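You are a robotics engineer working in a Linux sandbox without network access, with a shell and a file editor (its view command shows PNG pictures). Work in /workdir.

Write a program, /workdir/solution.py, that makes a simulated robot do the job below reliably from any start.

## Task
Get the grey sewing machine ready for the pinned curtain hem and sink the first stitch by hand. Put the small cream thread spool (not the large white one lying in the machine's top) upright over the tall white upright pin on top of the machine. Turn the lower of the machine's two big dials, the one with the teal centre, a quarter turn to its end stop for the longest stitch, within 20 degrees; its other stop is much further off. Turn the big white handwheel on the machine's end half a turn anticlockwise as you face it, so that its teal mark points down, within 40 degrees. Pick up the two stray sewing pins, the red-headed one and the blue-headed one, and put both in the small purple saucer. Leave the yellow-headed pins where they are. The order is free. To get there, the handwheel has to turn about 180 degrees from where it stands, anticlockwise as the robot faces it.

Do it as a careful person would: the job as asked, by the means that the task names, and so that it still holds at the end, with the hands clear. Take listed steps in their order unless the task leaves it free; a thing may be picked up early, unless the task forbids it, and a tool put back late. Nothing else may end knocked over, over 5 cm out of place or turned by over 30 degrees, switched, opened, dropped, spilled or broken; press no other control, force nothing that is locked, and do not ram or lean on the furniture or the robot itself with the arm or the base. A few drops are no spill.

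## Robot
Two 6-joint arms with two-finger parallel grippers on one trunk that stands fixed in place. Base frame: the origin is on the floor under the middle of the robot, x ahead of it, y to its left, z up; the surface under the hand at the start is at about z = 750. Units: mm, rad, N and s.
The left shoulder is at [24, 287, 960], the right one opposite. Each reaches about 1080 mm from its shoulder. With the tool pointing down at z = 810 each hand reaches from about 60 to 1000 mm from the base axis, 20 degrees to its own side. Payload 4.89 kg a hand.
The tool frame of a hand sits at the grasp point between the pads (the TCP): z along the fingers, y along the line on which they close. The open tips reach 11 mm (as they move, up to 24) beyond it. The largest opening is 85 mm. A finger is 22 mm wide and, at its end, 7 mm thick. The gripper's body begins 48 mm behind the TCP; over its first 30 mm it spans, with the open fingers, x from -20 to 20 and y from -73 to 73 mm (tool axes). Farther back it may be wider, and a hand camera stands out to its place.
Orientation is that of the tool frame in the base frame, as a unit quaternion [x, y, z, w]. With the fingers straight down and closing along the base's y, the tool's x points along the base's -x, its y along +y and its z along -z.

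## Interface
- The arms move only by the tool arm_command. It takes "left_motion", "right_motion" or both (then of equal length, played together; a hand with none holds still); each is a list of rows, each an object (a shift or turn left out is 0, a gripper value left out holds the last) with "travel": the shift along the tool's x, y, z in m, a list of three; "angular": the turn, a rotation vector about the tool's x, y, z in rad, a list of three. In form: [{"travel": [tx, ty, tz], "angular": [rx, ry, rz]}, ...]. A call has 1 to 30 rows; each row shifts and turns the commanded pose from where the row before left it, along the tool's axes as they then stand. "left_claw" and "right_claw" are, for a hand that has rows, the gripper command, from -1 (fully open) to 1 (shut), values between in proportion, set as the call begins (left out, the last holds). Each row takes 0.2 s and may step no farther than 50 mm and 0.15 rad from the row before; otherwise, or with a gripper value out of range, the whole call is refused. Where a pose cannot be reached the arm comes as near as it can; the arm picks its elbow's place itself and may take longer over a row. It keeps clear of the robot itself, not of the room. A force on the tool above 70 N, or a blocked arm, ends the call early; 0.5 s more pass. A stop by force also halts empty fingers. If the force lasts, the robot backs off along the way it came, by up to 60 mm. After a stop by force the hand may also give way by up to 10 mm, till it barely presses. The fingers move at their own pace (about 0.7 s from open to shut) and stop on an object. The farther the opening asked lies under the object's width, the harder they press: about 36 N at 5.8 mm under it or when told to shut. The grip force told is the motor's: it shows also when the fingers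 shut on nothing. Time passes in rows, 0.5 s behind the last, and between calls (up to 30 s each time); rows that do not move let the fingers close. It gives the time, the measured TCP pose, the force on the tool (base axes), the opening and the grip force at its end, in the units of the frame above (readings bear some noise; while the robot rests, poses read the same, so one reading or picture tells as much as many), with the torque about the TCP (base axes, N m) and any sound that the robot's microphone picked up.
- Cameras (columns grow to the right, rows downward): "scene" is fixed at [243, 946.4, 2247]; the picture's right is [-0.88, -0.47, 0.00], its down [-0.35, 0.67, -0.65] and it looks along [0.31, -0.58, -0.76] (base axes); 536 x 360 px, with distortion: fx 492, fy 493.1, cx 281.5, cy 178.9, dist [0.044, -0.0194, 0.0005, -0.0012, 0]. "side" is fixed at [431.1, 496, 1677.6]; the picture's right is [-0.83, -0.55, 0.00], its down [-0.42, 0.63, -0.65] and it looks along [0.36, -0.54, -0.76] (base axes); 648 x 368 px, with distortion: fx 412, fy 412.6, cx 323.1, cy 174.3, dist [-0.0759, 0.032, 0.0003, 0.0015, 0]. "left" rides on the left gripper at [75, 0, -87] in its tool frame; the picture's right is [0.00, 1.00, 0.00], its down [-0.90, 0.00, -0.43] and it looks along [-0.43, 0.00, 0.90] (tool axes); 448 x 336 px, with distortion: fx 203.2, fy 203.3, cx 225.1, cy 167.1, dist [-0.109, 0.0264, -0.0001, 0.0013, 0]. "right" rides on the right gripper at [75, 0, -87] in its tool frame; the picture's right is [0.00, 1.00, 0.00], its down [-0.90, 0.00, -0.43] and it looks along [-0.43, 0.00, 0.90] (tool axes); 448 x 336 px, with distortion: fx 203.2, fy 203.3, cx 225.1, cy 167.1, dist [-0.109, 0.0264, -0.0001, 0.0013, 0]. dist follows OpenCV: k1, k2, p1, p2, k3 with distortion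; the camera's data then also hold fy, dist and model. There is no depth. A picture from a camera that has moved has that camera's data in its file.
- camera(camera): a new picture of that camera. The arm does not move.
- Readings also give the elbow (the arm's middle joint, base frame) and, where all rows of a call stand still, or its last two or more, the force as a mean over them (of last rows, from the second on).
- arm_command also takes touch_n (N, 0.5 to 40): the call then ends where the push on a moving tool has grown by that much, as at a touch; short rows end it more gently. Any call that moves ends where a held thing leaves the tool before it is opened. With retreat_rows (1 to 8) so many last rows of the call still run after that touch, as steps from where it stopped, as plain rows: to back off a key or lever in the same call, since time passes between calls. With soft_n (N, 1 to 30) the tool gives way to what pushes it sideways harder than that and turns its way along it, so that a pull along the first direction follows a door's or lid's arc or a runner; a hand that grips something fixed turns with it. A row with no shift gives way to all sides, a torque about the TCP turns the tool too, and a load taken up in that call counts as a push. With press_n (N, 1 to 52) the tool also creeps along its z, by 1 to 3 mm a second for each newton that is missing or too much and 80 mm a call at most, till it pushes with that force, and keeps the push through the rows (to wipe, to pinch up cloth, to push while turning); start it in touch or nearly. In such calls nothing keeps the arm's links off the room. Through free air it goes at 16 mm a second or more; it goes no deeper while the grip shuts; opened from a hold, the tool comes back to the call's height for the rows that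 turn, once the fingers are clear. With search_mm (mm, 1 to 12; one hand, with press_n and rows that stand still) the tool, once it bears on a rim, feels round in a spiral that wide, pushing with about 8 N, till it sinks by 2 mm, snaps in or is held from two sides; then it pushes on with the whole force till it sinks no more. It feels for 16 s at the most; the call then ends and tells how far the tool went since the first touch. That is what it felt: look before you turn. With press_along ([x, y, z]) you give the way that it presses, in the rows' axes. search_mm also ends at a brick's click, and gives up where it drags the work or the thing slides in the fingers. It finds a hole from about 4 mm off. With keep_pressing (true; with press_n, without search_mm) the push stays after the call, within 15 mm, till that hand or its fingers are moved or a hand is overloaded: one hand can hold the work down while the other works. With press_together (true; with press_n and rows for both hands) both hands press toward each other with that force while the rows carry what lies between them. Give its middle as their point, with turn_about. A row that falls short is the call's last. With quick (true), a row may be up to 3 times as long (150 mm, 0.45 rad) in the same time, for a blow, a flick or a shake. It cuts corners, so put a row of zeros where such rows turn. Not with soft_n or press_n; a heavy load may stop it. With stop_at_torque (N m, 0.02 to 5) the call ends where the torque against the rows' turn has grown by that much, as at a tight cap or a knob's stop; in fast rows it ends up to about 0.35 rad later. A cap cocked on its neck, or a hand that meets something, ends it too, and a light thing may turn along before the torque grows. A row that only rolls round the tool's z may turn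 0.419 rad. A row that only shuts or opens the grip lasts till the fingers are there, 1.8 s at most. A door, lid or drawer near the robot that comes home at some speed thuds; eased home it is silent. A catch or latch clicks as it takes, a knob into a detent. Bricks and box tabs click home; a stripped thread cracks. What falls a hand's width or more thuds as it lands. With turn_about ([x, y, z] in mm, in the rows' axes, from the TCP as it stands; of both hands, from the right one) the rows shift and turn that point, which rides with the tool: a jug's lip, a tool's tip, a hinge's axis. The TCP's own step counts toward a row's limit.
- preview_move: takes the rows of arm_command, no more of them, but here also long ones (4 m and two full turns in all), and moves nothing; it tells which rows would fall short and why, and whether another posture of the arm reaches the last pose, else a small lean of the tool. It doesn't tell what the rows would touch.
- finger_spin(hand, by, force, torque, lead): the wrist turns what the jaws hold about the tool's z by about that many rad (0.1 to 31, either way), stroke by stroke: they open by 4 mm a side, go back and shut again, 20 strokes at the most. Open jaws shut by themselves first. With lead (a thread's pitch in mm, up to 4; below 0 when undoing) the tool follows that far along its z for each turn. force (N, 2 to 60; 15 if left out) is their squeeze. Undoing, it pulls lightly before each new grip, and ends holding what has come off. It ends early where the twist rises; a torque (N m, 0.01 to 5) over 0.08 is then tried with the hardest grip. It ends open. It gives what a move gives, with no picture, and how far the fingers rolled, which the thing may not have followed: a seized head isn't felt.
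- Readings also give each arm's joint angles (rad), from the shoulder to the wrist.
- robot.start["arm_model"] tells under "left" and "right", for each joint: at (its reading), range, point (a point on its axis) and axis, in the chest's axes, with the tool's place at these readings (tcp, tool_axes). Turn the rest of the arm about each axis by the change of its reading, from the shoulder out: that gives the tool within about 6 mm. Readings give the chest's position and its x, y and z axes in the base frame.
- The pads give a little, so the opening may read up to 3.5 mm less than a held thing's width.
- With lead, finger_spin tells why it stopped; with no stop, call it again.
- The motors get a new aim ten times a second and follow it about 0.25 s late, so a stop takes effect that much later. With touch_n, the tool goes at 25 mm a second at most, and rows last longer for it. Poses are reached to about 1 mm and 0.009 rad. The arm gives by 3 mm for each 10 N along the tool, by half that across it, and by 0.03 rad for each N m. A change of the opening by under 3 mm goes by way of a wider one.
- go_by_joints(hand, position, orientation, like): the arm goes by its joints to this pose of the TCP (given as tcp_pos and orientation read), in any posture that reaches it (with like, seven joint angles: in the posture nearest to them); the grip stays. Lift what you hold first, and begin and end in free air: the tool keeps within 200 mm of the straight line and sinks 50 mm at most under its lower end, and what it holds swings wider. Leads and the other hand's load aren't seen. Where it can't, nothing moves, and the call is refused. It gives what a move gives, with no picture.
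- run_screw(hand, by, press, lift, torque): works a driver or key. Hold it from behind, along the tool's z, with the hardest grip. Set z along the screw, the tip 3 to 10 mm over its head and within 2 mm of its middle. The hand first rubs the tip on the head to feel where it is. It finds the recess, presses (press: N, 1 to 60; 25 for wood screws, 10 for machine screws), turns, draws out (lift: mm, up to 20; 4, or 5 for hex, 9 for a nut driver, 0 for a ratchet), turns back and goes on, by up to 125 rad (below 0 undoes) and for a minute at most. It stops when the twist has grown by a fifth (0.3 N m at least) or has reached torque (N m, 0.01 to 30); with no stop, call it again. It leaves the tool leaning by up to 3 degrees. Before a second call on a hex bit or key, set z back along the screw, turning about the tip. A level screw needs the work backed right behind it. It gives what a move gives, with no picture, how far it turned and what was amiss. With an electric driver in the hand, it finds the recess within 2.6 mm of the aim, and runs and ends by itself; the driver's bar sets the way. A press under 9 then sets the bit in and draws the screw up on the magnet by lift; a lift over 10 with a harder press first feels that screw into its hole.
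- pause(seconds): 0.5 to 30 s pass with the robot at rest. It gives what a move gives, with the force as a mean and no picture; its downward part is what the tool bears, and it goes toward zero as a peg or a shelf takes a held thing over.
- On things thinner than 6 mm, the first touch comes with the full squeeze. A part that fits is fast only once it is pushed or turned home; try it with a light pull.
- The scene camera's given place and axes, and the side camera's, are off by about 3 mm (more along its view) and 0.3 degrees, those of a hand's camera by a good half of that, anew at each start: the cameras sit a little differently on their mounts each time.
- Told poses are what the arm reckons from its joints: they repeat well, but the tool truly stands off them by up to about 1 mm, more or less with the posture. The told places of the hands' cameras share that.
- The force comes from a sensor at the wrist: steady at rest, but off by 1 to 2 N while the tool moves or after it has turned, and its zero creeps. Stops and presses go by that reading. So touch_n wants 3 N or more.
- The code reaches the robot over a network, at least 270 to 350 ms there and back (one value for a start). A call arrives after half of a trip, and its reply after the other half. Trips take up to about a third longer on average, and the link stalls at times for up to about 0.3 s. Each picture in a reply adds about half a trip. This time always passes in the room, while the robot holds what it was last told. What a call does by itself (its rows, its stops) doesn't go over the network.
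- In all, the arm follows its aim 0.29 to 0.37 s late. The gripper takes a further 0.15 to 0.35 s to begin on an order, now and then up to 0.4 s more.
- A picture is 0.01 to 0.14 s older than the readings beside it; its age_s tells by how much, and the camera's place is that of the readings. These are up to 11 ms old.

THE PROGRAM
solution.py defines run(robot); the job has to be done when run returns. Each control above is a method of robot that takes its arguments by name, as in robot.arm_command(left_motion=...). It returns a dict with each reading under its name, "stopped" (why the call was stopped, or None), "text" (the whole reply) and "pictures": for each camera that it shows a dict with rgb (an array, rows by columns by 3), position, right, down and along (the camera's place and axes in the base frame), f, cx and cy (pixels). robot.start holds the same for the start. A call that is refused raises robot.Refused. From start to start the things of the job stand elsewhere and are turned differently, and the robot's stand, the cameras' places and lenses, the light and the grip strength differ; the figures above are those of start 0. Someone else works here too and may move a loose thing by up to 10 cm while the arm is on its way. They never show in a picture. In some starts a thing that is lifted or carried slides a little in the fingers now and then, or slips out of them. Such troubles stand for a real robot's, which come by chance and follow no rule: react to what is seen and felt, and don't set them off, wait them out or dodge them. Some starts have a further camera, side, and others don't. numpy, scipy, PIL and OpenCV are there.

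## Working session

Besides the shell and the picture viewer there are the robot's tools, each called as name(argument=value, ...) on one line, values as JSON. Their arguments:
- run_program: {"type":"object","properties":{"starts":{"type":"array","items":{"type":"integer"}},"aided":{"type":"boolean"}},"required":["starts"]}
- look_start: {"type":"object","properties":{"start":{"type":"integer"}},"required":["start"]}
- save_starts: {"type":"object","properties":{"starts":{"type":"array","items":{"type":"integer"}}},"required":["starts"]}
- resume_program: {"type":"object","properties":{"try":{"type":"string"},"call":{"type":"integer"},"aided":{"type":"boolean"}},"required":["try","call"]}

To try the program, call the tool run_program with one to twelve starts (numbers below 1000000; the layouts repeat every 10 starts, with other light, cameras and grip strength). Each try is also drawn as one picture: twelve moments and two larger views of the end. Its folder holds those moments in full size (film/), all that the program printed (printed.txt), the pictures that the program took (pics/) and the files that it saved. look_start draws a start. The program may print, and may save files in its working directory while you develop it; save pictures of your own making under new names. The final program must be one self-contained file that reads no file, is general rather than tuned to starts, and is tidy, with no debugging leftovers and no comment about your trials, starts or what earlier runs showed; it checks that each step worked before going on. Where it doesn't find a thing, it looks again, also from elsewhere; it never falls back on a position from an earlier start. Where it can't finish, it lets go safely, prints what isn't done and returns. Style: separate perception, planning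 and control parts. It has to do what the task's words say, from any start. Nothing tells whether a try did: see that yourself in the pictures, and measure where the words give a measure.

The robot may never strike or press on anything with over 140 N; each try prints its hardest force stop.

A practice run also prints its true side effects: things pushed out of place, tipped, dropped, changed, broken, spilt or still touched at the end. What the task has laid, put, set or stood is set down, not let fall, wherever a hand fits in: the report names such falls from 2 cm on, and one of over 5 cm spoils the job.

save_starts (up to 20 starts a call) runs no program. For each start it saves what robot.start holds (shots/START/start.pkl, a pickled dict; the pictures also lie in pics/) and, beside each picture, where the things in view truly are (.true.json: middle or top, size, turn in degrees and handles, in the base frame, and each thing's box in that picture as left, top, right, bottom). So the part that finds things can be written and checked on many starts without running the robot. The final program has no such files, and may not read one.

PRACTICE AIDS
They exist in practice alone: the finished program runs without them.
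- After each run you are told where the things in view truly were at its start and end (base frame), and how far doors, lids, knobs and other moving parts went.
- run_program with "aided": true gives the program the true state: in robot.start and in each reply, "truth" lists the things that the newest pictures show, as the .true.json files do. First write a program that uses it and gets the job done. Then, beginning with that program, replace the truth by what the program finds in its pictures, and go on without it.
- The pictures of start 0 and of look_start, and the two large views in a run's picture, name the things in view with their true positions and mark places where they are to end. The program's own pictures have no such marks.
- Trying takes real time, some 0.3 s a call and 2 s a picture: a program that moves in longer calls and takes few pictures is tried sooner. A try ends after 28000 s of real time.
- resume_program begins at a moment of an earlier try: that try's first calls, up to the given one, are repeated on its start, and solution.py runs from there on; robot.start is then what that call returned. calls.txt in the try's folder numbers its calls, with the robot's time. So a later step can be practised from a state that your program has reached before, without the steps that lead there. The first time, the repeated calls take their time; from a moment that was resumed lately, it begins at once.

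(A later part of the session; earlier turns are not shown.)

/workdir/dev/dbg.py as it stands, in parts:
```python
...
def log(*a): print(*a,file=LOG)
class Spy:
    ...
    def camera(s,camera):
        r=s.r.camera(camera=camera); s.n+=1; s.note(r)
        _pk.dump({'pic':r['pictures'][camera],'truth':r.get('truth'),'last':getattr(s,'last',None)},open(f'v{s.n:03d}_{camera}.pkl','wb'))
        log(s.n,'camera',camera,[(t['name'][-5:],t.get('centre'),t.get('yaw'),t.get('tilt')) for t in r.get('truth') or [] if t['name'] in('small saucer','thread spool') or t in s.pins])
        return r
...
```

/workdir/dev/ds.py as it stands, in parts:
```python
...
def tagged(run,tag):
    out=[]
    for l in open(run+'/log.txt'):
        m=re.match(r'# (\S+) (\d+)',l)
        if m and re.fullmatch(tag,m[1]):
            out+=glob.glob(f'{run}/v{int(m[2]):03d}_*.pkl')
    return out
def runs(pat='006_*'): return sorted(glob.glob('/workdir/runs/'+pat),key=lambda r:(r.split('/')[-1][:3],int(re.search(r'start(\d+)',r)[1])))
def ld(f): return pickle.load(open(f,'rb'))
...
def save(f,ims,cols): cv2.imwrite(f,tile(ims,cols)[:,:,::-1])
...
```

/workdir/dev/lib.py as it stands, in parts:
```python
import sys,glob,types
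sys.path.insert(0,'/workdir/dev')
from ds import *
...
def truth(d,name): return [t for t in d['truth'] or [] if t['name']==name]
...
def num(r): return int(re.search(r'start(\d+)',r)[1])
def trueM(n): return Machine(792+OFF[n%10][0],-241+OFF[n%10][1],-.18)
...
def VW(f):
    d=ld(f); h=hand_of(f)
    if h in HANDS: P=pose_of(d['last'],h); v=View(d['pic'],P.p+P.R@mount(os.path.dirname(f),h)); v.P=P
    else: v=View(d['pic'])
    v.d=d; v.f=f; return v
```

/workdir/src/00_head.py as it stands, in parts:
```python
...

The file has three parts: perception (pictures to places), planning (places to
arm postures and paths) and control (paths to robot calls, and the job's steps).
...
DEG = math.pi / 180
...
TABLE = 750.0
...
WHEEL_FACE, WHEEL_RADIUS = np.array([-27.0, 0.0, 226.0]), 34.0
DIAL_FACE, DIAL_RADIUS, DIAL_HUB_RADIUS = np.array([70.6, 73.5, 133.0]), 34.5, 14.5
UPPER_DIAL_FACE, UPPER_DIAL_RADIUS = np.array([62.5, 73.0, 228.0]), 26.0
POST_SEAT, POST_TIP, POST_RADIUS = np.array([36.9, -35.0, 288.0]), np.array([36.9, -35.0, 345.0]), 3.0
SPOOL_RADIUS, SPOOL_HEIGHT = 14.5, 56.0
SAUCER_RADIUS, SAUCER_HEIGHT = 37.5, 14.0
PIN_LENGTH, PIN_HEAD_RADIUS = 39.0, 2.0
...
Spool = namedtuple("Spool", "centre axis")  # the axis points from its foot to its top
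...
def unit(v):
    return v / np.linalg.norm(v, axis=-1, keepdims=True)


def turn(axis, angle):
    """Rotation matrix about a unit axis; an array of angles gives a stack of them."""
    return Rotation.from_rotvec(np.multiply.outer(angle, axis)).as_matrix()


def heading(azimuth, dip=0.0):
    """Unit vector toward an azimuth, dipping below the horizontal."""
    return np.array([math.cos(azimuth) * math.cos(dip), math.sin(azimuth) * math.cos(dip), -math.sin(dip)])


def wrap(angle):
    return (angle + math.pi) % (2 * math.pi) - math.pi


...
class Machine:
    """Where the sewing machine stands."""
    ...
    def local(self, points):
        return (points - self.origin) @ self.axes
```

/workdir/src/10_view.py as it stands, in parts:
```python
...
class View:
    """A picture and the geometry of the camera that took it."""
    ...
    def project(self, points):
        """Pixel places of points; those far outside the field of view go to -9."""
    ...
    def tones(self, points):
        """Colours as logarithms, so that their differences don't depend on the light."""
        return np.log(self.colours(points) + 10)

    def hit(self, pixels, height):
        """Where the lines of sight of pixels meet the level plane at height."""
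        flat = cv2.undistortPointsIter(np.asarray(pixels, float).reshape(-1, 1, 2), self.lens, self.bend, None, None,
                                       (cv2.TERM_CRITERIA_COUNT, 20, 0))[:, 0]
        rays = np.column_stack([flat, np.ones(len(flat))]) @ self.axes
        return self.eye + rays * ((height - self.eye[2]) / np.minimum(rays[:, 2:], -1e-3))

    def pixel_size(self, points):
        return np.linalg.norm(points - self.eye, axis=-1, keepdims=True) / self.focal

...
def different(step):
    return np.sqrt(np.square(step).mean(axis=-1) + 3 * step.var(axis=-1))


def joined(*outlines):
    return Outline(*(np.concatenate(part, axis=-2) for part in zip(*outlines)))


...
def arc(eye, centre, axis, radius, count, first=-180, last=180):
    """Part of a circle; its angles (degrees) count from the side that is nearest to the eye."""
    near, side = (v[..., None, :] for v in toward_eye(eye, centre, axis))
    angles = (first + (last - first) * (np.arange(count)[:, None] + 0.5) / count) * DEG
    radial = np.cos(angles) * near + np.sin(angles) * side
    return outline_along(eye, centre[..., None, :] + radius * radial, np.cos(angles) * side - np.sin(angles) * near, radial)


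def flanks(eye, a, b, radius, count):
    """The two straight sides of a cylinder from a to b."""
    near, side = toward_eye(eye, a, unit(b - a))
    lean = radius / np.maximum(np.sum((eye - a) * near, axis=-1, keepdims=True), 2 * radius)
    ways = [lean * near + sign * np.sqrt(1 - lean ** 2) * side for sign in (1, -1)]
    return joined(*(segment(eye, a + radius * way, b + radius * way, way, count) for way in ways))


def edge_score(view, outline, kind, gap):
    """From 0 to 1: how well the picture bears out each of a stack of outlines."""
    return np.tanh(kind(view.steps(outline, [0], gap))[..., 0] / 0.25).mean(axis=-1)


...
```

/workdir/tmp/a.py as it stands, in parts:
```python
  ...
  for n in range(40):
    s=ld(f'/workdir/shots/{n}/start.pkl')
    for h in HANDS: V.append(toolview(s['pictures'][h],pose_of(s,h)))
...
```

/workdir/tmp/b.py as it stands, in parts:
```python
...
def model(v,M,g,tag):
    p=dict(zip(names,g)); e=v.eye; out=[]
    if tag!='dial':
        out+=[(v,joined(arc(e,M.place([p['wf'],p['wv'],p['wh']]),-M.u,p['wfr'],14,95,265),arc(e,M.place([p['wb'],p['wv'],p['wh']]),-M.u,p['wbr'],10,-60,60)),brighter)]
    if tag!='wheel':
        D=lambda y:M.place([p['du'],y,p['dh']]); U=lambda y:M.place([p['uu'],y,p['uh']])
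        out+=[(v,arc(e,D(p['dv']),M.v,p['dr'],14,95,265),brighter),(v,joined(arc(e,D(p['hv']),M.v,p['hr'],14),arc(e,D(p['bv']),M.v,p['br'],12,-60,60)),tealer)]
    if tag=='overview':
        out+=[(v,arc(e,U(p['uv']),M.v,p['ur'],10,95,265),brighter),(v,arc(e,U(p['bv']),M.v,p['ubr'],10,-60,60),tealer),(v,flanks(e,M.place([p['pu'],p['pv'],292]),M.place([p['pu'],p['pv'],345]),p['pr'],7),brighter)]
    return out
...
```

View /workdir/tmp/z.png

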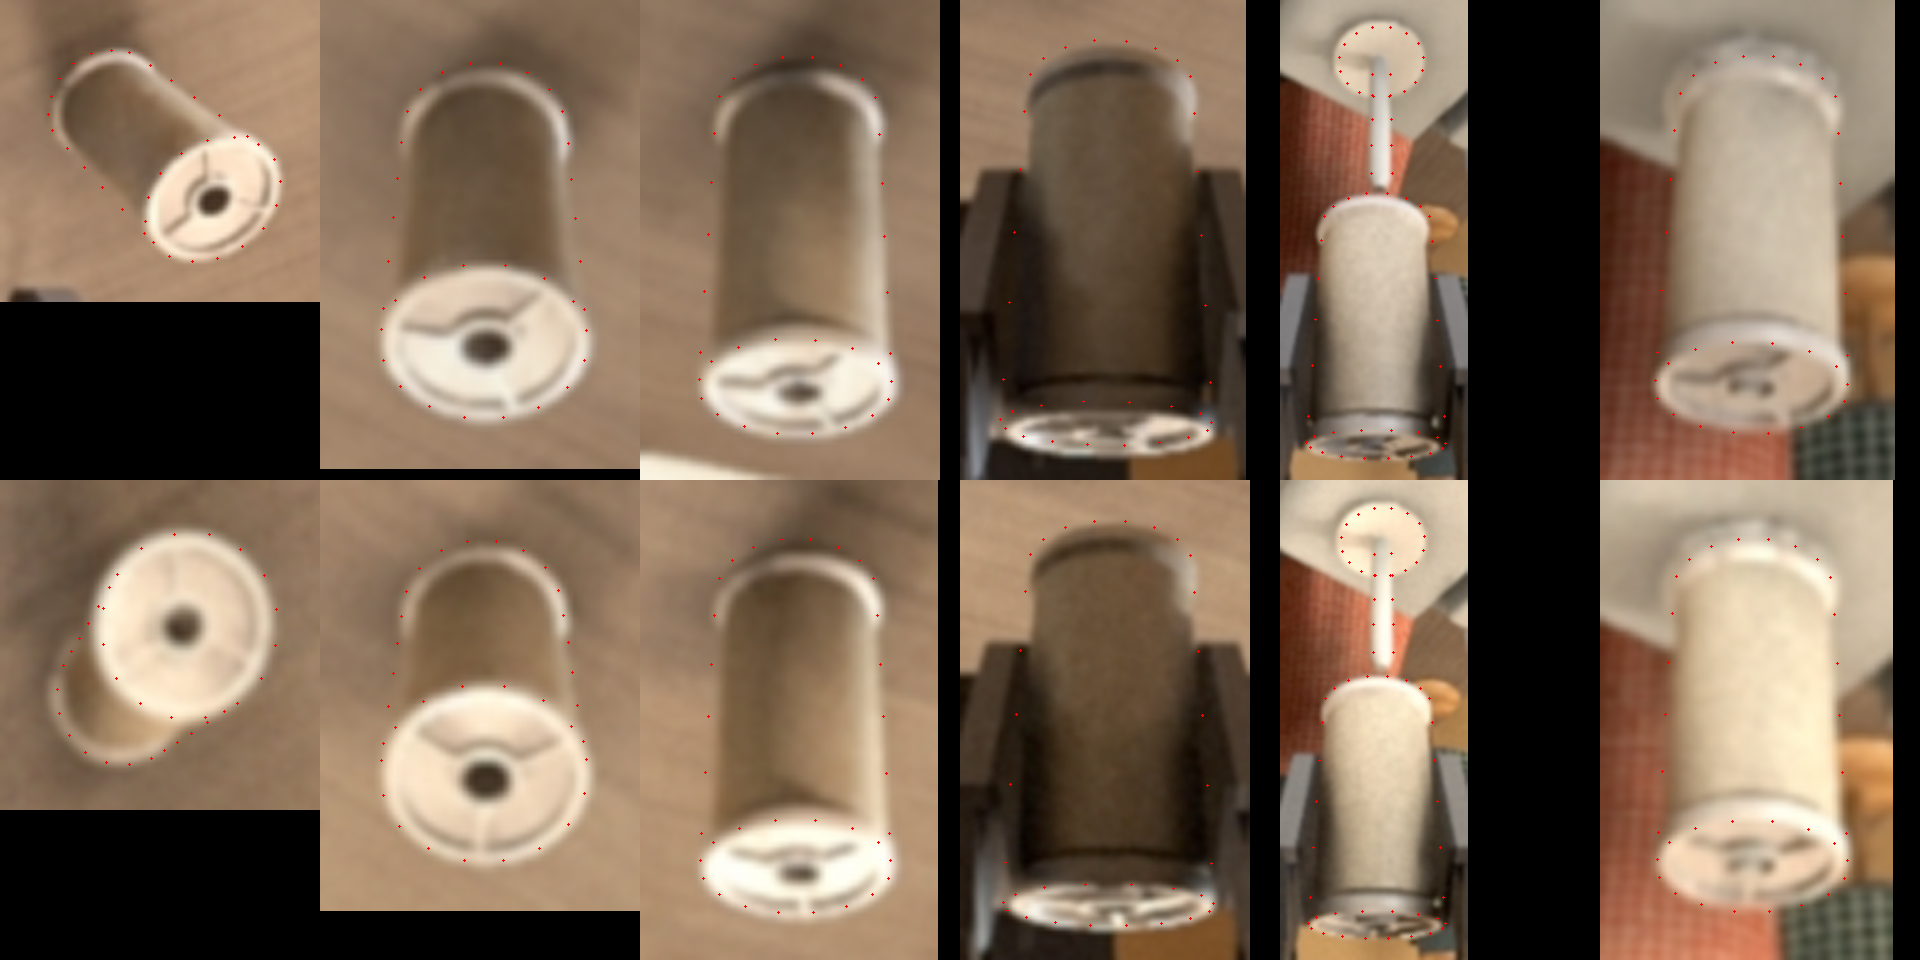

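```bash
cd /workdir && cat > src/12_find.py <<'E'
def tealer(step):
    return np.maximum(-step[..., 0], 0)


def level_sheet(centre, half, step, height):
    """A square of points on a level plane: looked up in a picture, they give a view from straight above."""
    x, y = np.meshgrid(*[np.arange(-half, half + step / 2, step)] * 2)
    return np.stack([centre[0] + x, centre[1] + y, np.full(x.shape, float(height))], axis=-1)


def smooth(image, sigma):
    known = np.isfinite(image)
    total, weight = (cv2.GaussianBlur(part.astype(np.float32), (0, 0), sigma) for part in (np.where(known, image, 0), known))
    return np.where(known, total / np.maximum(weight, 1e-6), np.nan)


def around(image, radius, count=12):
    """For each pixel, the values on a ring about it, stacked along a new first axis."""
    height, width = image.shape
    edge = math.ceil(radius)
    padded = np.pad(image, edge, constant_values=np.nan)
    shifts = [np.round(edge + radius * heading(2 * math.pi * k / count)[:2]).astype(int) for k in range(count)]
    return np.array([padded[row:row + height, column:column + width] for row, column in shifts])


def peaks(sheet, response, least, count):
    """The highest local maxima of response, as (place on the sheet, value)."""
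    response = np.nan_to_num(response, nan=-9).astype(np.float32)
    top = (response > least) & (response == cv2.dilate(response, np.ones((9, 9))))
    return sorted(zip(sheet[top], response[top]), key=lambda peak: -peak[1])[:count]


def knob_edges(view, face, outward, radius, depth, collar):
    """The far rim of a knob's white face, and the near rim of its teal collar or, without one, of its own back."""
    if unit(view.eye - face) @ outward < 0.1:
        return []
    return [(view, arc(view.eye, face, outward, radius, 14, 95, 265), brighter),
            (view, arc(view.eye, face - depth * outward, outward, collar or radius, 10, -60, 60), tealer if collar else brighter)]


def wheel_edges(view, machine):
    return knob_edges(view, machine.place(WHEEL_FACE + 1.4 * X), -machine.u, WHEEL_RADIUS, 23.5, None)


def dial_edges(view, machine):
    hub = arc(view.eye, machine.place(DIAL_FACE + 1.2 * Y), machine.v, DIAL_HUB_RADIUS, 14)
    return knob_edges(view, machine.place(DIAL_FACE), machine.v, DIAL_RADIUS - 0.9, 23.4, 36.8) + [(view, hub, tealer)]


def post_edges(view, machine):
    return [(view, flanks(view.eye, machine.place(POST_SEAT + 12 * Z), machine.place(POST_TIP), POST_RADIUS, 7), brighter)]


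def machine_edges(view, machine):
    upper_dial = knob_edges(view, machine.place(UPPER_DIAL_FACE), machine.v, UPPER_DIAL_RADIUS, 24.0, 28.4)
    return wheel_edges(view, machine) + dial_edges(view, machine) + upper_dial + post_edges(view, machine)


def fit_machine(sights, guess, reaches=(3, 2, 2)):
    """Refines the machine's place from (view, edge model) pairs. Returns it with the fit's support."""
    layout = [len(edges(view, guess)) for view, edges in sights]

    def model(place):
        return [part for view, edges in sights for part in edges(view, Machine(*place))]

    place, support = fit(model, [*guess.origin[:2], guess.yaw, TABLE], np.array([15, 15, 0.15, 0.5]), reaches)
    return Machine(*place), support


def find_machine(view, centre, half):
    """Looks for the dial's teal hub with the other knobs around it, anywhere in a square of the table."""
    sheet = level_sheet(centre, half, 2.5, TABLE + DIAL_FACE[2])
    teal = view.tones(sheet) @ [-1, 0.5, 0.5]
    trials = []
    for hub, _ in peaks(sheet, smooth(teal, 2) - smooth(teal, 7), 0.05, 12):
        toward = math.atan2(*(view.eye - hub)[1::-1])
        for yaw in toward - np.arange(10, 171, 5) * DEG:
            machine = Machine(*(hub - turn(Z, yaw) @ (DIAL_FACE + 3 * Y))[:2], wrap(yaw))
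            score = sum(edge_score(view, outline, kind, 4) * len(outline.points) for _, outline, kind in machine_edges(view, machine))
            trials.append((score, machine))
    trials.sort(key=lambda trial: -trial[0])
    fits = [fit_machine([(view, machine_edges)], machine, (4, 2, 2)) for _, machine in trials[:2]]
    machine, support = max(fits, key=lambda result: result[1], default=(None, 0))
    return machine, support, [round(t[0]) for t in trials[:1]+[t for t in trials if np.linalg.norm(t[1].origin-machine.origin)>60][:1]]


E
python3 - <<'E'
s=open('/workdir/src/00_head.py').read()
s=s.replace('np.array([62.5, 73.0, 228.0]), 26.0','np.array([63.5, 74.5, 227.5]), 23.0'); open('/workdir/src/00_head.py','w').write(s)
s=open('/workdir/src/12_find.py').read()
s=s.replace('''    if unit(view.eye - face) @ outward < 0.1:
        return []
''','').replace('''    layout = [len(edges(view, guess)) for view, edges in sights]

''','')
open('/workdir/src/12_find.py','w').write(s)
E
cat > tmp/c.py <<'E'
import sys; sys.path.insert(0,'/workdir/dev')
from lib import *
import time
def rep(v,n,c=(800,-100),half=500):
    t=time.time(); M,q,sc=find_machine(v,c,half); T=trueM(n)
    return 'none' if M is None else f"{(M.origin-T.origin)[:2].round()} {wrap(M.yaw-T.yaw)/DEG:.0f} q{q:.2f} {sc}"
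for n in range(40):
    s=ld(f'/workdir/shots/{n}/start.pkl')
    print(n,*[rep(View(s['pictures'][c]),n)+' |' for c in('scene','side')],rep(VW(tagged(runs()[n],'overview')[0]),n,trueM(n).place(DIAL_FACE),60) if n<10 else '')
E
time python3 tmp/c.py
```

```text
0 [1. 1.] -0 q0.91 [75, 49] | [ 3. -3.] -0 q0.95 [79, 47] | [2. 0.] -0 q0.94 [70, 35]
1 [ 3. -6.] -0 q0.91 [71, 45] | [-4.  3.] 0 q0.88 [75, 53] | [-2. -0.] -0 q0.89 [77, 36]
2 [ 1. -9.] 0 q0.98 [82, 53] | [ 2. -3.] -0 q0.75 [62, 42] | [ 1. -0.] -0 q0.97 [79, 43]
3 [ 8. -6.] 0 q0.97 [83, 45] | [ 2. -5.] 0 q0.91 [73, 53] | [ 1. -1.] -0 q0.83 [71, 32]
4 [ 7. -1.] 0 q0.97 [83, 58] | [ 1. -8.] -1 q0.87 [78, 48] | [-0. -0.] -1 q0.94 [85, 40]
5 [ 8. -5.] -0 q0.88 [78, 47] | [  8. -11.] 8 q0.72 [62, 39] | [ 0. -1.] -0 q0.94 [85, 39]
6 [-1.  1.] 0 q0.98 [84, 50] | [4. 0.] -0 q0.92 [75, 54] | [ 1. -0.] -0 q0.91 [74, 36]
7 [13. -7.] 0 q0.97 [80, 42] | [-2. -3.] 1 q0.92 [76, 55] | [ 1. -0.] -0 q0.95 [82, 44]
8 [ 5. -0.] 0 q0.95 [83, 47] | [ 3. -1.] 0 q0.92 [70, 54] | [ 1. -2.] -0 q0.95 [71, 35]
9 [ 4. -7.] 0 q0.96 [85, 49] | [ 7. -2.] -0 q0.85 [74, 49] | [1. 0.] -1 q0.95 [74, 36]
10 [ 4. -4.] 0 q0.95 [78, 49] | [ 2. -2.] -0 q0.91 [73, 53] | 
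11 [ 2. -1.] -1 q0.94 [77, 46] | [-4.  4.] -1 q0.66 [59, 34] | 
12 [-10.  -0.] 0 q0.93 [77, 40] | [-4. -3.] -1 q0.74 [61, 36] | 
13 [ 5. -1.] -0 q0.94 [83, 43] | [-5. -4.] 0 q0.91 [73, 50] | 
14 [ 2. -3.] -0 q0.93 [83, 40] | [ 2. -6.] -0 q0.79 [64, 37] | 
15 [-7.  3.] 1 q0.96 [86, 44] | [  0. -10.] 4 q0.76 [59, 44] | 
16 [ 1. 11.] -0 q0.98 [87, 52] | [-2. -1.] -0 q0.66 [56, 37] | 
17 [-1. -5.] 0 q0.95 [82, 53] | [-1. -0.] -1 q0.94 [73, 44] | 
18 [ 9. -6.] -0 q0.97 [84, 51] | [-1.  4.] -1 q0.76 [61, 35] | 
19 [ 0. -9.] -0 q0.97 [75, 48] | [ 2. -2.] -0 q0.90 [74, 52] | 
20 [-0. 11.] 1 q0.94 [82, 45] | [11. -9.] 0 q0.92 [75, 54] | 
21 [ 4. -3.] -0 q0.98 [83, 51] | [-5. -2.] -1 q0.73 [67, 39] | 
22 [7. 2.] -0 q0.91 [72, 48] | [ 2. -1.] 0 q0.95 [80, 56] | 
23 [-2. -6.] 0 q0.93 [79, 52] | [-0. -5.] -0 q0.79 [71, 43] | 
24 [ 1. -4.] -0 q0.88 [81, 45] | [6. 8.] 1 q0.89 [73, 56] | 
25 [-2. 11.] 1 q0.98 [81, 56] | [-8.  6.] -0 q0.89 [76, 58] | 
26 [1. 6.] 0 q0.98 [85, 51] | [2. 1.] -0 q0.74 [61, 35] | 
27 [ 8. -5.] -0 q0.95 [83, 52] | [ 0. -3.] -1 q0.90 [74, 49] | 
28 [ 8. -7.] 0 q0.96 [82, 50] | [  2. -13.] -0 q0.92 [75, 52] | 
29 [9. 5.] 1 q0.93 [78, 50] | [4. 0.] -1 q0.67 [58, 34] | 
30 [ 2. -1.] 0 q0.97 [81, 46] | [  5. -12.] -0 q0.91 [75, 55] | 
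31 [-2.  4.] 0 q0.96 [79, 54] | [-2.  0.] -0 q0.70 [63, 37] | 
32 [-4. -3.] 0 q0.96 [84, 48] | [ 1. -0.] 1 q0.68 [55, 43] | 
33 [5. 2.] -0 q0.97 [84, 46] | [-1. -4.] -0 q0.75 [55, 45] | 
34 [1. 6.] 0 q0.95 [85, 51] | [ 4. -4.] 0 q0.71 [60, 44] | 
35 [ -4. -17.] 0 q0.94 [75, 49] | [-2. -5.] -0 q0.74 [59, 44] | 
36 [2. 1.] 0 q0.98 [85, 53] | [13. -2.] 0 q0.95 [78, 52] | 
37 [-4.  6.] 1 q0.95 [82, 52] | [-8. -7.] -0 q0.77 [60, 40] | 
38 [11. -9.] 0 q0.95 [80, 47] | [ 3. -6.] 0 q0.75 [63, 41] | 
39 [ 1. -2.] 1 q0.92 [78, 58] | [ 4. -7.] -0 q0.92 [76, 55] | 
real	1m19.684s
user	1m18.921s
sys	0m0.717s
```

```bash
cd /workdir && cat > src/14_things.py <<'E'
def bluer(step):
    return np.maximum(step[..., 2], 0)


def rim_contrast(image, inner, outer, enough):
    """For each pixel, from 0 to 1: how far all round the image is higher at radius inner than at radius outer."""
    return np.clip(np.nan_to_num(around(image, inner, 16) - around(image, outer, 16)) / enough, 0, 1).mean(axis=0)


def table_tone(view):
    """The table's colour in this picture: the middle one of its warm, fairly bright pixels."""
    tones = np.log(view.rgb[::4, ::4].reshape(-1, 3) + 10)
    warmth = np.minimum(tones[:, 0] - tones[:, 2], 0.3) + 0.2 * (tones[:, 0] > 4.3)
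    return np.median(tones[warmth >= np.quantile(warmth, 0.9)], axis=0)


def find_saucer(view, centre, half):
    """The middle of the purple saucer's foot, if it shows within half of centre."""
    sheet = level_sheet(centre, half + 46, 2.0, TABLE + SAUCER_HEIGHT)
    blue = smooth(view.tones(sheet) @ [0, -0.75, 1], 0.8)
    for middle, r in peaks(sheet, smooth(rim_contrast(blue, SAUCER_RADIUS / 2 - 2.5, SAUCER_RADIUS / 2 + 2.5, 0.2), 1), 0.4, 5):
        def rim(place):
            return [(view, arc(view.eye, np.append(place, TABLE + SAUCER_HEIGHT - 1), Z, SAUCER_RADIUS, 48), bluer)]

        place, support = fit(rim, middle[:2], np.full(2, 10.0))
        inside = arc(view.eye, np.append(place, middle[2]), Z, 0.85 * SAUCER_RADIUS, 24).points
        tones = np.nan_to_num(view.tones(inside) - table_tone(view))
        yield np.append(place, TABLE), r, support, np.median(tones @ [0.5, -1, 0.5]), np.median(tones @ [0, -1, 1])


def spool_top_edges(view, top):
    return [(view, arc(view.eye, top, Z, SPOOL_RADIUS, 24, 70, 290), brighter), (view, arc(view.eye, top, Z, 3.4, 10), darker)]


def spool_side_edges(view, spool):
    foot, top = (spool.centre + end * SPOOL_HEIGHT / 2 * spool.axis for end in (-1, 1))
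    return [(view, flanks(view.eye, foot, top, THREAD_RADIUS, 8), different)]


def find_standing_spool(view, centre, half):
    """Looks for the spool's bright top with the dark bore in it."""
    sheet = level_sheet(centre, half + 20, 1.5, TABLE + SPOOL_HEIGHT)
    light = smooth(view.tones(sheet).mean(axis=-1), 0.6)
    bore = np.clip((around(light, 5.5).mean(axis=0) - light) / 0.2, 0, 1)
    for top, r in peaks(sheet, smooth(rim_contrast(light, 7.5, 12, 0.2) * bore, 1), 0.3, 4):
        place, support = fit(lambda place: spool_top_edges(view, np.append(place, top[2])), top[:2], np.full(2, 5.0), (4, 2, 2))
        spool = Spool(np.append(place, TABLE + SPOOL_HEIGHT / 2), Z)
        yield spool.centre, r, support, edge_score(*spool_side_edges(view, spool)[0], 3)


E
sed -i 's/^SPOOL_RADIUS, SPOOL_HEIGHT = 14.5, 56.0/SPOOL_RADIUS, THREAD_RADIUS, SPOOL_HEIGHT = 14.5, 13.2, 56.0/' src/00_head.py
cat > tmp/c.py <<'E'
import sys; sys.path.insert(0,'/workdir/dev')
from lib import *
import time
from collections import defaultdict
for name,fn in(('small saucer',find_saucer),('thread spool',find_standing_spool)):
  S=defaultdict(list); F=[]; miss=[]
  for r in runs():
    M=trueM(num(r))
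    for tag in('scene','survey','survey2','spooltop','spoolpre','saucer','oversaucer','pinpre','pintop'):
      for f in tagged(r,tag):
        v=VW(f); t=truth(v.d,name); hit=False
        for p,*q in fn(v,M.place([0,380,0]),330):
            if t and np.linalg.norm((p-t[0]['centre'])[:2])<(25 if tag=='scene' else 5):
                if not hit: S[tag].append([*(p-t[0]['centre'])[:2],*q]); hit=True
            else: F.append((np.round(q,2).tolist(),f[-26:],M.local(p)[:2].round().tolist()))
        if t and not hit and t[0]['centre'][2]<790 and tag not in('pinpre','pintop'): miss.append((f[-19:-4],t[0]['box']))
  print(name)
  for k,a in S.items(): a=np.array(a); print(k,len(a),'err',a[:,:2].mean(0).round(1),a[:,:2].std(0).round(1),abs(a[:,:2]).max().round(1),'min',a[:,2:].min(0).round(2),'med',np.median(a[:,2:],0).round(2))
  if name[0]=='s': F=[x for x in F if x[0][2]>.02 and x[0][3]>.15]
  for x in sorted(F,key=lambda x:-x[0][1])[:8]: print('  false',x)
  print('miss',miss)
E
time python3 tmp/c.py
```

```text
Traceback (most recent call last):
  File "/workdir/tmp/c.py", line 16, in <module>
    if t and not hit and t[0]['centre'][2]<790 and tag not in('pinpre','pintop'): miss.append((f[-19:-4],t[0]['box']))
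                                                                                                         ~~~~^^^^^^^
KeyError: 'box'

real	0m1.899s
user	0m1.655s
sys	0m0.238s
```

```bash
cd /workdir && sed -i "s/t\[0\]\['box'\]/v.project(np.array(t[0]['centre'])).round().astype(int).tolist()/" tmp/c.py && time python3 tmp/c.py
```

```text
small saucer
scene 10 err [ 3.  -0.1] [2.6 2.8] 7.3 min [0.99 1.   0.12 0.42] med [0.99 1.   0.14 0.48]
survey 17 err [0.1 0.7] [0.5 0.7] 2.2 min [0.49 0.42 0.   0.  ] med [0.99 1.   0.11 0.37]
survey2 13 err [0.2 0.6] [0.5 0.7] 2.1 min [0.55 0.52 0.04 0.23] med [0.96 1.   0.11 0.36]
spooltop 7 err [ 0.1 -0.6] [0.8 0.7] 1.9 min [0.77 0.66 0.07 0.32] med [0.99 1.   0.11 0.34]
spoolpre 7 err [-0.5 -0.5] [1.1 1. ] 2.9 min [0.5  0.48 0.   0.14] med [0.86 0.87 0.09 0.32]
saucer 30 err [-0.4  0.6] [0.5 0.4] 1.6 min [0.9  0.79 0.11 0.37] med [1.   0.96 0.11 0.39]
oversaucer 18 err [-0.6  0.6] [0.5 0.4] 1.8 min [0.82 0.74 0.1  0.34] med [0.89 0.83 0.11 0.35]
pinpre 8 err [0.5 1.1] [0.6 0.8] 3.0 min [0.45 0.38 0.01 0.2 ] med [0.99 0.99 0.11 0.36]
pintop 14 err [0.  1.1] [0.7 1. ] 2.8 min [0.43 0.38 0.   0.  ] med [0.68 0.62 0.1  0.34]
  false ([0.51, 0.56, 0.04, 0.37], '/006_start1/v009_scene.pkl', [55.0, 48.0])
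  false ([0.44, 0.43, 0.04, 0.39], '/006_start6/v009_scene.pkl', [40.0, 54.0])
  false ([0.52, 0.42, 0.03, 0.2], 's/006_start3/v054_left.pkl', [61.0, 65.0])
  false ([0.7, 0.42, 0.03, 0.17], 's/006_start7/v042_left.pkl', [-81.0, 537.0])
  false ([0.51, 0.4, 0.04, 0.43], '/006_start0/v009_scene.pkl', [169.0, 649.0])
  false ([0.5, 0.38, 0.05, 0.45], '/006_start2/v009_scene.pkl', [167.0, 645.0])
  false ([0.51, 0.38, 0.06, 0.44], '/006_start4/v009_scene.pkl', [167.0, 652.0])
  false ([0.51, 0.38, 0.05, 0.41], '/006_start7/v009_scene.pkl', [166.0, 646.0])
miss [('tart1/v005_left', [294, -57]), ('tart1/v034_left', [-9, -9]), ('tart2/v005_left', [464, 160]), ('tart2/v034_left', [530, 164]), ('tart4/v022_left', [320, -16]), ('art4/v012_right', [298, -49]), ('art4/v014_right', [-9, -9]), ('tart5/v037_left', [-9, -9]), ('art5/v012_right', [-9, -9]), ('art5/v014_right', [-9, -9]), ('tart6/v007_left', [-6, 115]), ('art6/v011_right', [129, -67]), ('art6/v013_right', [-9, -9])]
thread spool
scene 10 err [ 2.9 -1.2] [2.9 2.5] 7.4 min [0.51 0.99 0.67] med [0.85 1.   0.81]
survey 17 err [0.2 0.1] [0.4 0.8] 1.5 min [0.85 0.94 0.48] med [0.95 1.   0.85]
spooltop 10 err [0.5 0.1] [0.5 0.4] 1.5 min [0.95 1.   0.41] med [0.97 1.   0.62]
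spoolpre 8 err [0.9 0.3] [0.7 0.8] 1.6 min [0.87 0.98 0.7 ] med [0.93 1.   0.82]
pinpre 1 err [-0.1  0. ] [0. 0.] 0.1 min [0.9  1.   0.68] med [0.9  1.   0.68]
pintop 1 err [ 0.8 -0.1] [0. 0.] 0.8 min [0.62 0.64 0.61] med [0.62 0.64 0.61]
  false ([0.51, 0.94, 0.53], '/006_start6/v009_scene.pkl', [-131.0, 59.0])
  false ([0.61, 0.93, 0.6], '/006_start2/v009_scene.pkl', [-127.0, 50.0])
  false ([0.52, 0.91, 0.64], '/006_start8/v009_scene.pkl', [-133.0, 49.0])
  false ([0.63, 0.85, 0.49], '/006_start3/v011_right.pkl', [44.0, 668.0])
  false ([0.59, 0.85, 0.55], '/006_start8/v011_right.pkl', [87.0, 701.0])
  false ([0.73, 0.83, 0.35], '/006_start2/v009_scene.pkl', [-191.0, 111.0])
  false ([0.54, 0.82, 0.52], '/006_start0/v011_right.pkl', [17.0, 683.0])
  false ([0.71, 0.81, 0.36], '/006_start7/v009_scene.pkl', [-196.0, 99.0])
miss [('tart4/v022_left', [-9, -9]), ('art4/v014_right', [298, 178]), ('tart4/v024_left', [412, 242]), ('tart4/v040_left', [413, 244]), ('tart4/v056_left', [410, 245]), ('tart4/v035_left', [388, 273]), ('tart4/v051_left', [387, 276]), ('tart5/v007_left', [150, 217]), ('art7/v013_right', [225, 157]), ('tart8/v007_left', [78, 253]), ('tart9/v005_left', [-9, -9])]
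real	0m25.752s
user	0m22.722s
sys	0m2.694s
```

```bash
cd /workdir && python3 - <<'E'
s=open('src/14_things.py').read()
a=s.index('def spool_top_edges')
s=s[:a]+'''def spool_edges(view, spool):
    """The spool's silhouette, and its bore where an end faces the camera."""
    eye = view.eye
    foot, top = (spool.centre + end * SPOOL_HEIGHT / 2 * spool.axis for end in (-1, 1))
    ends = []
    for end, outward in ((foot, -spool.axis), (top, spool.axis)):
        middle = 180 if (eye - end) @ outward > 0 else 0
        ends.append(arc(eye, end, outward, SPOOL_RADIUS, 14, middle - 85, middle + 85))
    return [(view, joined(*ends, flanks(eye, foot, top - 8 * spool.axis, THREAD_RADIUS, 6)), different)]


def standing_edges(view, place):
    top = np.append(place, TABLE + SPOOL_HEIGHT)
    return [(view, arc(view.eye, top, Z, SPOOL_RADIUS, 24, 70, 290), different), (view, arc(view.eye, top, Z, 3.4, 10), darker),
            (view, arc(view.eye, top - 2 * Z, Z, SPOOL_RADIUS, 8, -60, 60), brighter),
            (view, arc(view.eye, top - (SPOOL_HEIGHT - 1.5) * Z, Z, SPOOL_RADIUS, 12, -80, 80), brighter)]


def find_standing_spool(view, centre, half):
    """Looks for the spool's bright top with the dark bore in it."""
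    sheet = level_sheet(centre, half + 20, 1.5, TABLE + SPOOL_HEIGHT)
    light = smooth((view.tones(sheet) - table_tone(view)).mean(axis=-1), 0.8)
    face = np.sort(around(light, 6), axis=0)[1]
    for top, r in peaks(sheet, np.minimum(face, 0.5) * np.maximum(face - light, 0), 0.03, 8):
        place, support = fit(lambda place: standing_edges(view, place), top[:2], np.full(2, 3.0), (3, 2))
        yield np.append(place, TABLE + SPOOL_HEIGHT / 2), r, support, 0


'''
open('src/14_things.py','w').write(s)
E
sed -i "s/(('small saucer',find_saucer),('thread spool',find_standing_spool))/(('thread spool',find_standing_spool),)/" tmp/c.py; time python3 tmp/c.py
```

```text
thread spool
scene 10 err [ 2.9 -1.1] [2.8 2.5] 7.5 min [0.05 0.94 0.  ] med [0.13 0.98 0.  ]
survey 17 err [0.1 0.2] [0.4 0.7] 1.6 min [0.2  0.91 0.  ] med [0.49 0.99 0.  ]
spooltop 10 err [0.5 0.2] [0.5 0.4] 1.4 min [0.45 0.87 0.  ] med [0.49 0.96 0.  ]
spoolpre 9 err [1.  0.5] [0.5 0.7] 1.6 min [0.24 0.65 0.  ] med [0.28 0.93 0.  ]
saucer 3 err [ 0.5 -0.2] [0.6 0.1] 1.2 min [0.19 0.48 0.  ] med [0.26 0.54 0.  ]
oversaucer 2 err [ 0.5 -0.7] [0.2 0.2] 0.9 min [0.08 0.66 0.  ] med [0.19 0.68 0.  ]
pinpre 1 err [-0.1  0. ] [0. 0.] 0.1 min [0.54 0.94 0.  ] med [0.54 0.94 0.  ]
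  false ([0.09, 0.49, 0.0], '/006_start2/v011_right.pkl', [-20.0, 672.0])
  false ([0.12, 0.46, 0.0], '/006_start7/v011_right.pkl', [-116.0, 577.0])
  false ([0.12, 0.45, 0.0], '/006_start9/v013_right.pkl', [-203.0, 620.0])
  false ([0.06, 0.43, 0.0], '/006_start1/v011_right.pkl', [-165.0, 640.0])
  false ([0.1, 0.42, 0.0], '/006_start6/v011_right.pkl', [-154.0, 525.0])
  false ([0.14, 0.42, 0.0], '/006_start7/v011_right.pkl', [-157.0, 521.0])
  false ([0.06, 0.4, 0.0], '/006_start5/v009_scene.pkl', [-188.0, 624.0])
  false ([0.04, 0.38, 0.0], 's/006_start0/v056_left.pkl', [-50.0, 661.0])
miss [('tart4/v022_left', [-9, -9]), ('art4/v014_right', [298, 178]), ('tart5/v007_left', [150, 217]), ('tart8/v007_left', [78, 253]), ('tart9/v005_left', [-9, -9])]
real	0m15.307s
user	0m13.970s
sys	0m1.412s
```

```bash
cd /workdir && cat >> src/14_things.py <<'E'
def tint(colours, colour):
    """How red, or how blue, colours are; yellow, white and grey count as neither."""
    red, green, blue = np.moveaxis(colours, -1, 0)
    if colour == "red":
        return red - 1.6 * green + 0.6 * blue
    return blue - 0.6 * green - 0.4 * red


def find_heads(view, colour, centre, half, height=TABLE + PIN_HEAD_RADIUS):
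    """Small lone dots of a colour, the clearest first."""
    sheet = level_sheet(centre, half + 8, 1.0, height)
    colours = view.colours(sheet)
    dots = smooth(tint(colours, colour), 0.8)
    rings = np.concatenate([around(dots, 5), around(dots, 7.5, 16)])
    stand_out = (dots - rings.max(axis=0)) / np.exp(table_tone(view).mean())
    for head, r in peaks(sheet, stand_out, 0.03, 4):
        patch = level_sheet(head, 4, 0.25, height).reshape(-1, 3)
        weight = np.nan_to_num(tint(view.colours(patch), colour))
        weight = np.maximum(weight - (weight.max() + np.median(weight)) / 2, 0) + 1e-9
        head = weight @ patch / weight.sum()
        ground = np.median(view.tones(arc(view.eye, head, Z, 7, 16).points), axis=0)
        yield head, r, (ground - table_tone(view)).mean(), *(view.tones(head) - ground)


def shaft_scores(view, head):
    """For each of SHAFT_WAYS: how clearly a thin line runs that way from a pin's head."""
    along, beside = np.arange(5, PIN_LENGTH - 2, 1.0), np.cross(Z, SHAFT_WAYS)[:, None]
    line = head - 1.2 * Z + SHAFT_WAYS[:, None] * along[:, None]
    gap = max(1.8, 2.2 * view.pixel_size(head)[0])
    middle, left, right = (view.tones(line + aside * beside) for aside in (0, gap, -gap))
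    to_left, to_right = (cv2.blur(np.nan_to_num(middle - side), (5, 1)) for side in (left, right))
    ridge = np.where(to_left * to_right > 0, np.sign(to_left) * np.minimum(np.abs(to_left), np.abs(to_right)), 0)
    return np.tanh(different(ridge) / 0.08).mean(axis=1)


E
sed -i 's/^# Points on a thing.s outline/SHAFT_WAYS = np.array([heading(azimuth * DEG) for azimuth in range(360)])\n\n&/' src/10_view.py
cat > tmp/c.py <<'E'
import sys; sys.path.insert(0,'/workdir/dev')
from lib import *
from collections import defaultdict
def heads(v,M):
    return [(np.array(t['centre'])+18.5*heading(t['yaw']*DEG),t) for t in truth(v.d,'loose pin') if np.linalg.norm((t['centre']-M.origin)[:2]-[-97,556])>52 and t['centre'][2]<770]
if __name__=='__main__':
  S=defaultdict(list); F=[]; miss=[]
  for r in runs():
    M=trueM(num(r))
    for tag in('survey','survey2','saucer','pinpre','pintop'):
      for f in tagged(r,tag):
        v=VW(f); H=heads(v,M); hit=set()
        for col in('red','blue'):
          for p,*q in find_heads(v,col,M.place([0,380,0]),300,752 if tag!='saucer' else 756):
            d=[np.linalg.norm((p-h)[:2]) for h,_ in H]
            if d and min(d)<8:
                i=int(np.argmin(d)); hit.add(i); sc=shaft_scores(v,p); k=sc.argmax(); oth=np.roll(sc,-k)[15:-15].max()
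                if np.linalg.norm(p-v.eye)<(400 if 'survey' in tag else 200): S[tag,col].append([*(p-H[i][0])[:2],*q,abs(wrap((k+180-H[i][1]['yaw'])*DEG)/DEG),sc[k],sc[k]/oth])
            else: F.append((np.round(q,2).tolist(),col,f[-19:-4],M.local(p)[:2].round().tolist(),v.project(p).round().tolist()))
        miss+=[(f[-19:-4],tag,v.project(h).round().astype(int).tolist()) for i,(h,_) in enumerate(H) if i not in hit and np.isfinite(v.colours(h)).all()]
  np.set_printoptions(suppress=True,linewidth=200)
  for k,a in S.items(): a=np.array(a); print(k,len(a),'err',a[:,:2].mean(0).round(1),a[:,:2].std(0).round(1),'min',a[:,2:].min(0).round(2),'max',a[:,2:].max(0).round(2),'badshaft',(a[:,-3]>10).sum(),a[a[:,-3]>10][:,-1].round(2))
  for x in sorted(F,key=lambda x:-x[0][0])[:25]: print('  false',np.round(x[0],2),*x[1:])
  print('miss',miss)
E
time python3 tmp/c.py
```

```text
('survey', 'red') 17 err [0.1 0.2] [0.6 0.5] min [ 0.3  -0.12  0.09 -0.56 -0.55  0.    0.22  1.03] max [  0.6    0.27   0.35  -0.11  -0.05 176.     0.91   4.62] badshaft 3 [1.03 1.95 1.05]
('survey', 'blue') 16 err [-0.2  0.3] [0.6 0.5] min [ 0.29 -0.18 -0.54 -0.3   0.11  0.    0.21  1.04] max [  0.51   0.25  -0.12   0.2    0.69 172.     0.85   6.6 ] badshaft 2 [1.26 1.11]
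('survey2', 'blue') 11 err [-0.2  0.4] [0.8 0.8] min [ 0.43 -0.22 -0.6  -0.29  0.18  0.    0.2   1.07] max [  0.66   0.32  -0.26   0.13   0.73 143.     0.83   5.78] badshaft 3 [1.27 1.38 3.1 ]
('saucer', 'red') 18 err [ 0.4 -0.2] [0.6 0.9] min [ 0.13 -0.06 -0.57 -0.97 -1.06  0.    0.21  1.5 ] max [ 0.82  0.87  0.52 -0.09  0.07  4.    0.96 10.21] badshaft 0 []
('saucer', 'blue') 15 err [ 0.2 -0.2] [0.7 1.1] min [ 0.04 -0.01 -1.04 -0.87 -0.52  0.    0.25  1.25] max [ 0.6   0.7  -0.17  0.06  0.66  7.    0.91  8.43] badshaft 0 []
('pinpre', 'red') 11 err [ 0.3 -0. ] [0.6 0.4] min [ 0.44 -0.14  0.25 -0.43 -0.37  0.    0.32  1.21] max [ 0.76  0.02  0.47 -0.09  0.02  2.    0.96  2.86] badshaft 0 []
('pinpre', 'blue') 15 err [ 0.3 -0. ] [0.7 2.1] min [ 0.03 -0.23 -0.57 -0.33 -0.17  0.    0.31  1.1 ] max [ 0.61  0.1  -0.11  0.29  0.87 57.    0.99  9.28] badshaft 3 [1.1  1.26 1.22]
('pintop', 'red') 11 err [ 0.1 -0.3] [0.6 1. ] min [ 0.55 -0.    0.11 -0.73 -0.88  0.    0.32  2.15] max [ 0.81  0.64  0.38 -0.17 -0.07  2.    1.    8.13] badshaft 0 []
('pintop', 'blue') 19 err [0.  0.4] [1.9 1.4] min [ 0.03 -0.19 -0.53 -0.18 -0.01  0.    0.36  1.2 ] max [ 0.8   0.13  0.18  0.3   0.92  5.    1.   10.43] badshaft 0 []
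('survey2', 'red') 10 err [0.2 0.3] [0.6 0.6] min [ 0.34 -0.08  0.12 -0.52 -0.52  0.    0.38  1.74] max [ 0.67  0.22  0.37 -0.15 -0.06  3.    0.96  6.24] badshaft 0 []
  false [ 0.48  0.11 -0.18  0.15  0.65] blue tart8/v042_left [-130.0, 450.0] [128.0, 233.0]
  false [ 0.4  -0.03  0.23 -0.21 -0.17] red tart4/v007_left [3.0, 387.0] [167.0, 198.0]
  false [ 0.37  0.11  0.15 -0.24 -0.19] red tart1/v040_left [10.0, 491.0] [284.0, 212.0]
  false [ 0.28 -0.03  0.91  0.41  0.37] red tart1/v038_left [-215.0, 509.0] [317.0, 77.0]
  false [0.28 0.08 0.75 0.3  0.21] red tart2/v058_left [-215.0, 513.0] [370.0, 96.0]
  false [ 0.27 -0.01  0.87  0.4   0.37] red tart1/v054_left [-215.0, 509.0] [316.0, 78.0]
  false [ 0.26 -0.02  0.83  0.37  0.32] red tart1/v070_left [-215.0, 509.0] [316.0, 77.0]
  false [ 0.25  0.09  0.15 -0.12 -0.09] red tart1/v007_left [9.0, 491.0] [256.0, 189.0]
  false [0.24 0.12 0.8  0.44 0.39] red tart8/v058_left [-216.0, 508.0] [116.0, 93.0]
  false [ 0.23 -0.01  0.87  0.38  0.33] red tart6/v040_left [-217.0, 514.0] [436.0, 162.0]
  false [ 0.22 -0.37  1.05  0.57  0.5 ] red tart8/v056_left [-214.0, 511.0] [298.0, 29.0]
  false [ 0.21 -0.29  1.13  0.61  0.57] red tart3/v058_left [-214.0, 510.0] [202.0, 34.0]
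  false [ 0.21 -0.36  1.07  0.59  0.54] red tart3/v056_left [-215.0, 511.0] [288.0, 21.0]
  false [ 0.21  0.68 -0.11 -0.48 -0.49] red tart9/v056_left [43.0, 442.0] [257.0, 286.0]
  false [ 0.2   0.01  0.04 -0.33 -0.36] red tart6/v040_left [-111.0, 582.0] [341.0, 252.0]
  false [ 0.19 -0.3   1.1   0.63  0.62] red tart4/v044_left [-219.0, 510.0] [25.0, 140.0]
  false [ 0.19 -0.02  0.87  0.45  0.45] red tart8/v042_left [-220.0, 508.0] [28.0, 193.0]
  false [ 0.18 -0.14  0.67  0.07 -0.54] red tart1/v070_left [-189.0, 556.0] [378.0, 90.0]
  false [ 0.17 -0.13  0.66  0.02 -0.71] red tart1/v054_left [-189.0, 556.0] [378.0, 92.0]
  false [ 0.17  0.05  0.33 -0.28 -1.15] red tart2/v056_left [-189.0, 560.0] [410.0, 38.0]
  false [ 0.17 -0.36  0.79  0.3   0.25] red tart3/v042_left [-218.0, 513.0] [390.0, 207.0]
  false [ 0.16  0.09  0.24 -0.49 -0.67] red tart3/v058_left [-84.0, 553.0] [335.0, 151.0]
  false [ 0.15 -0.2   0.82  0.24 -0.36] red tart1/v038_left [-173.0, 547.0] [370.0, 115.0]
  false [ 0.15  0.03  0.61 -0.03 -0.88] red tart2/v058_left [-208.0, 556.0] [410.0, 118.0]
  false [ 0.15 -0.08  0.73  0.09 -0.89] red tart9/v056_left [-172.0, 552.0] [382.0, 60.0]
miss [('tart0/v068_left', 'saucer', [223, 151]), ('tart2/v005_left', 'survey', [440, 63]), ('tart2/v005_left', 'survey', [325, 2]), ('tart3/v056_left', 'pintop', [2, 210]), ('tart4/v044_left', 'pinpre', [139, 262]), ('tart9/v005_left', 'survey', [359, 4])]
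real	0m11.456s
user	0m9.735s
sys	0m2.209s
```

```bash
cd /workdir && cat > tmp/d.py <<'E'
from c import *
ims=[]
for r in runs():
  for k in(1,2):
    v=VW(tagged(r,'saucer')[k]); c=np.array(truth(v.d,'small saucer')[0]['centre'])
    im=np.nan_to_num(v.colours(level_sheet(c,42,.33,756))).astype(np.uint8)
    for i,col in enumerate(('red','blue')):
        cv2.putText(im,str([round(float(x[1]),2) for x in find_heads(v,col,c,36,756)]),(2,12+14*i),0,.45,(255,255,0),1)
    ims.append(im)
save('/workdir/tmp/z.png',ims,7)
E
python3 tmp/d.py
```

```text
(no output)
```

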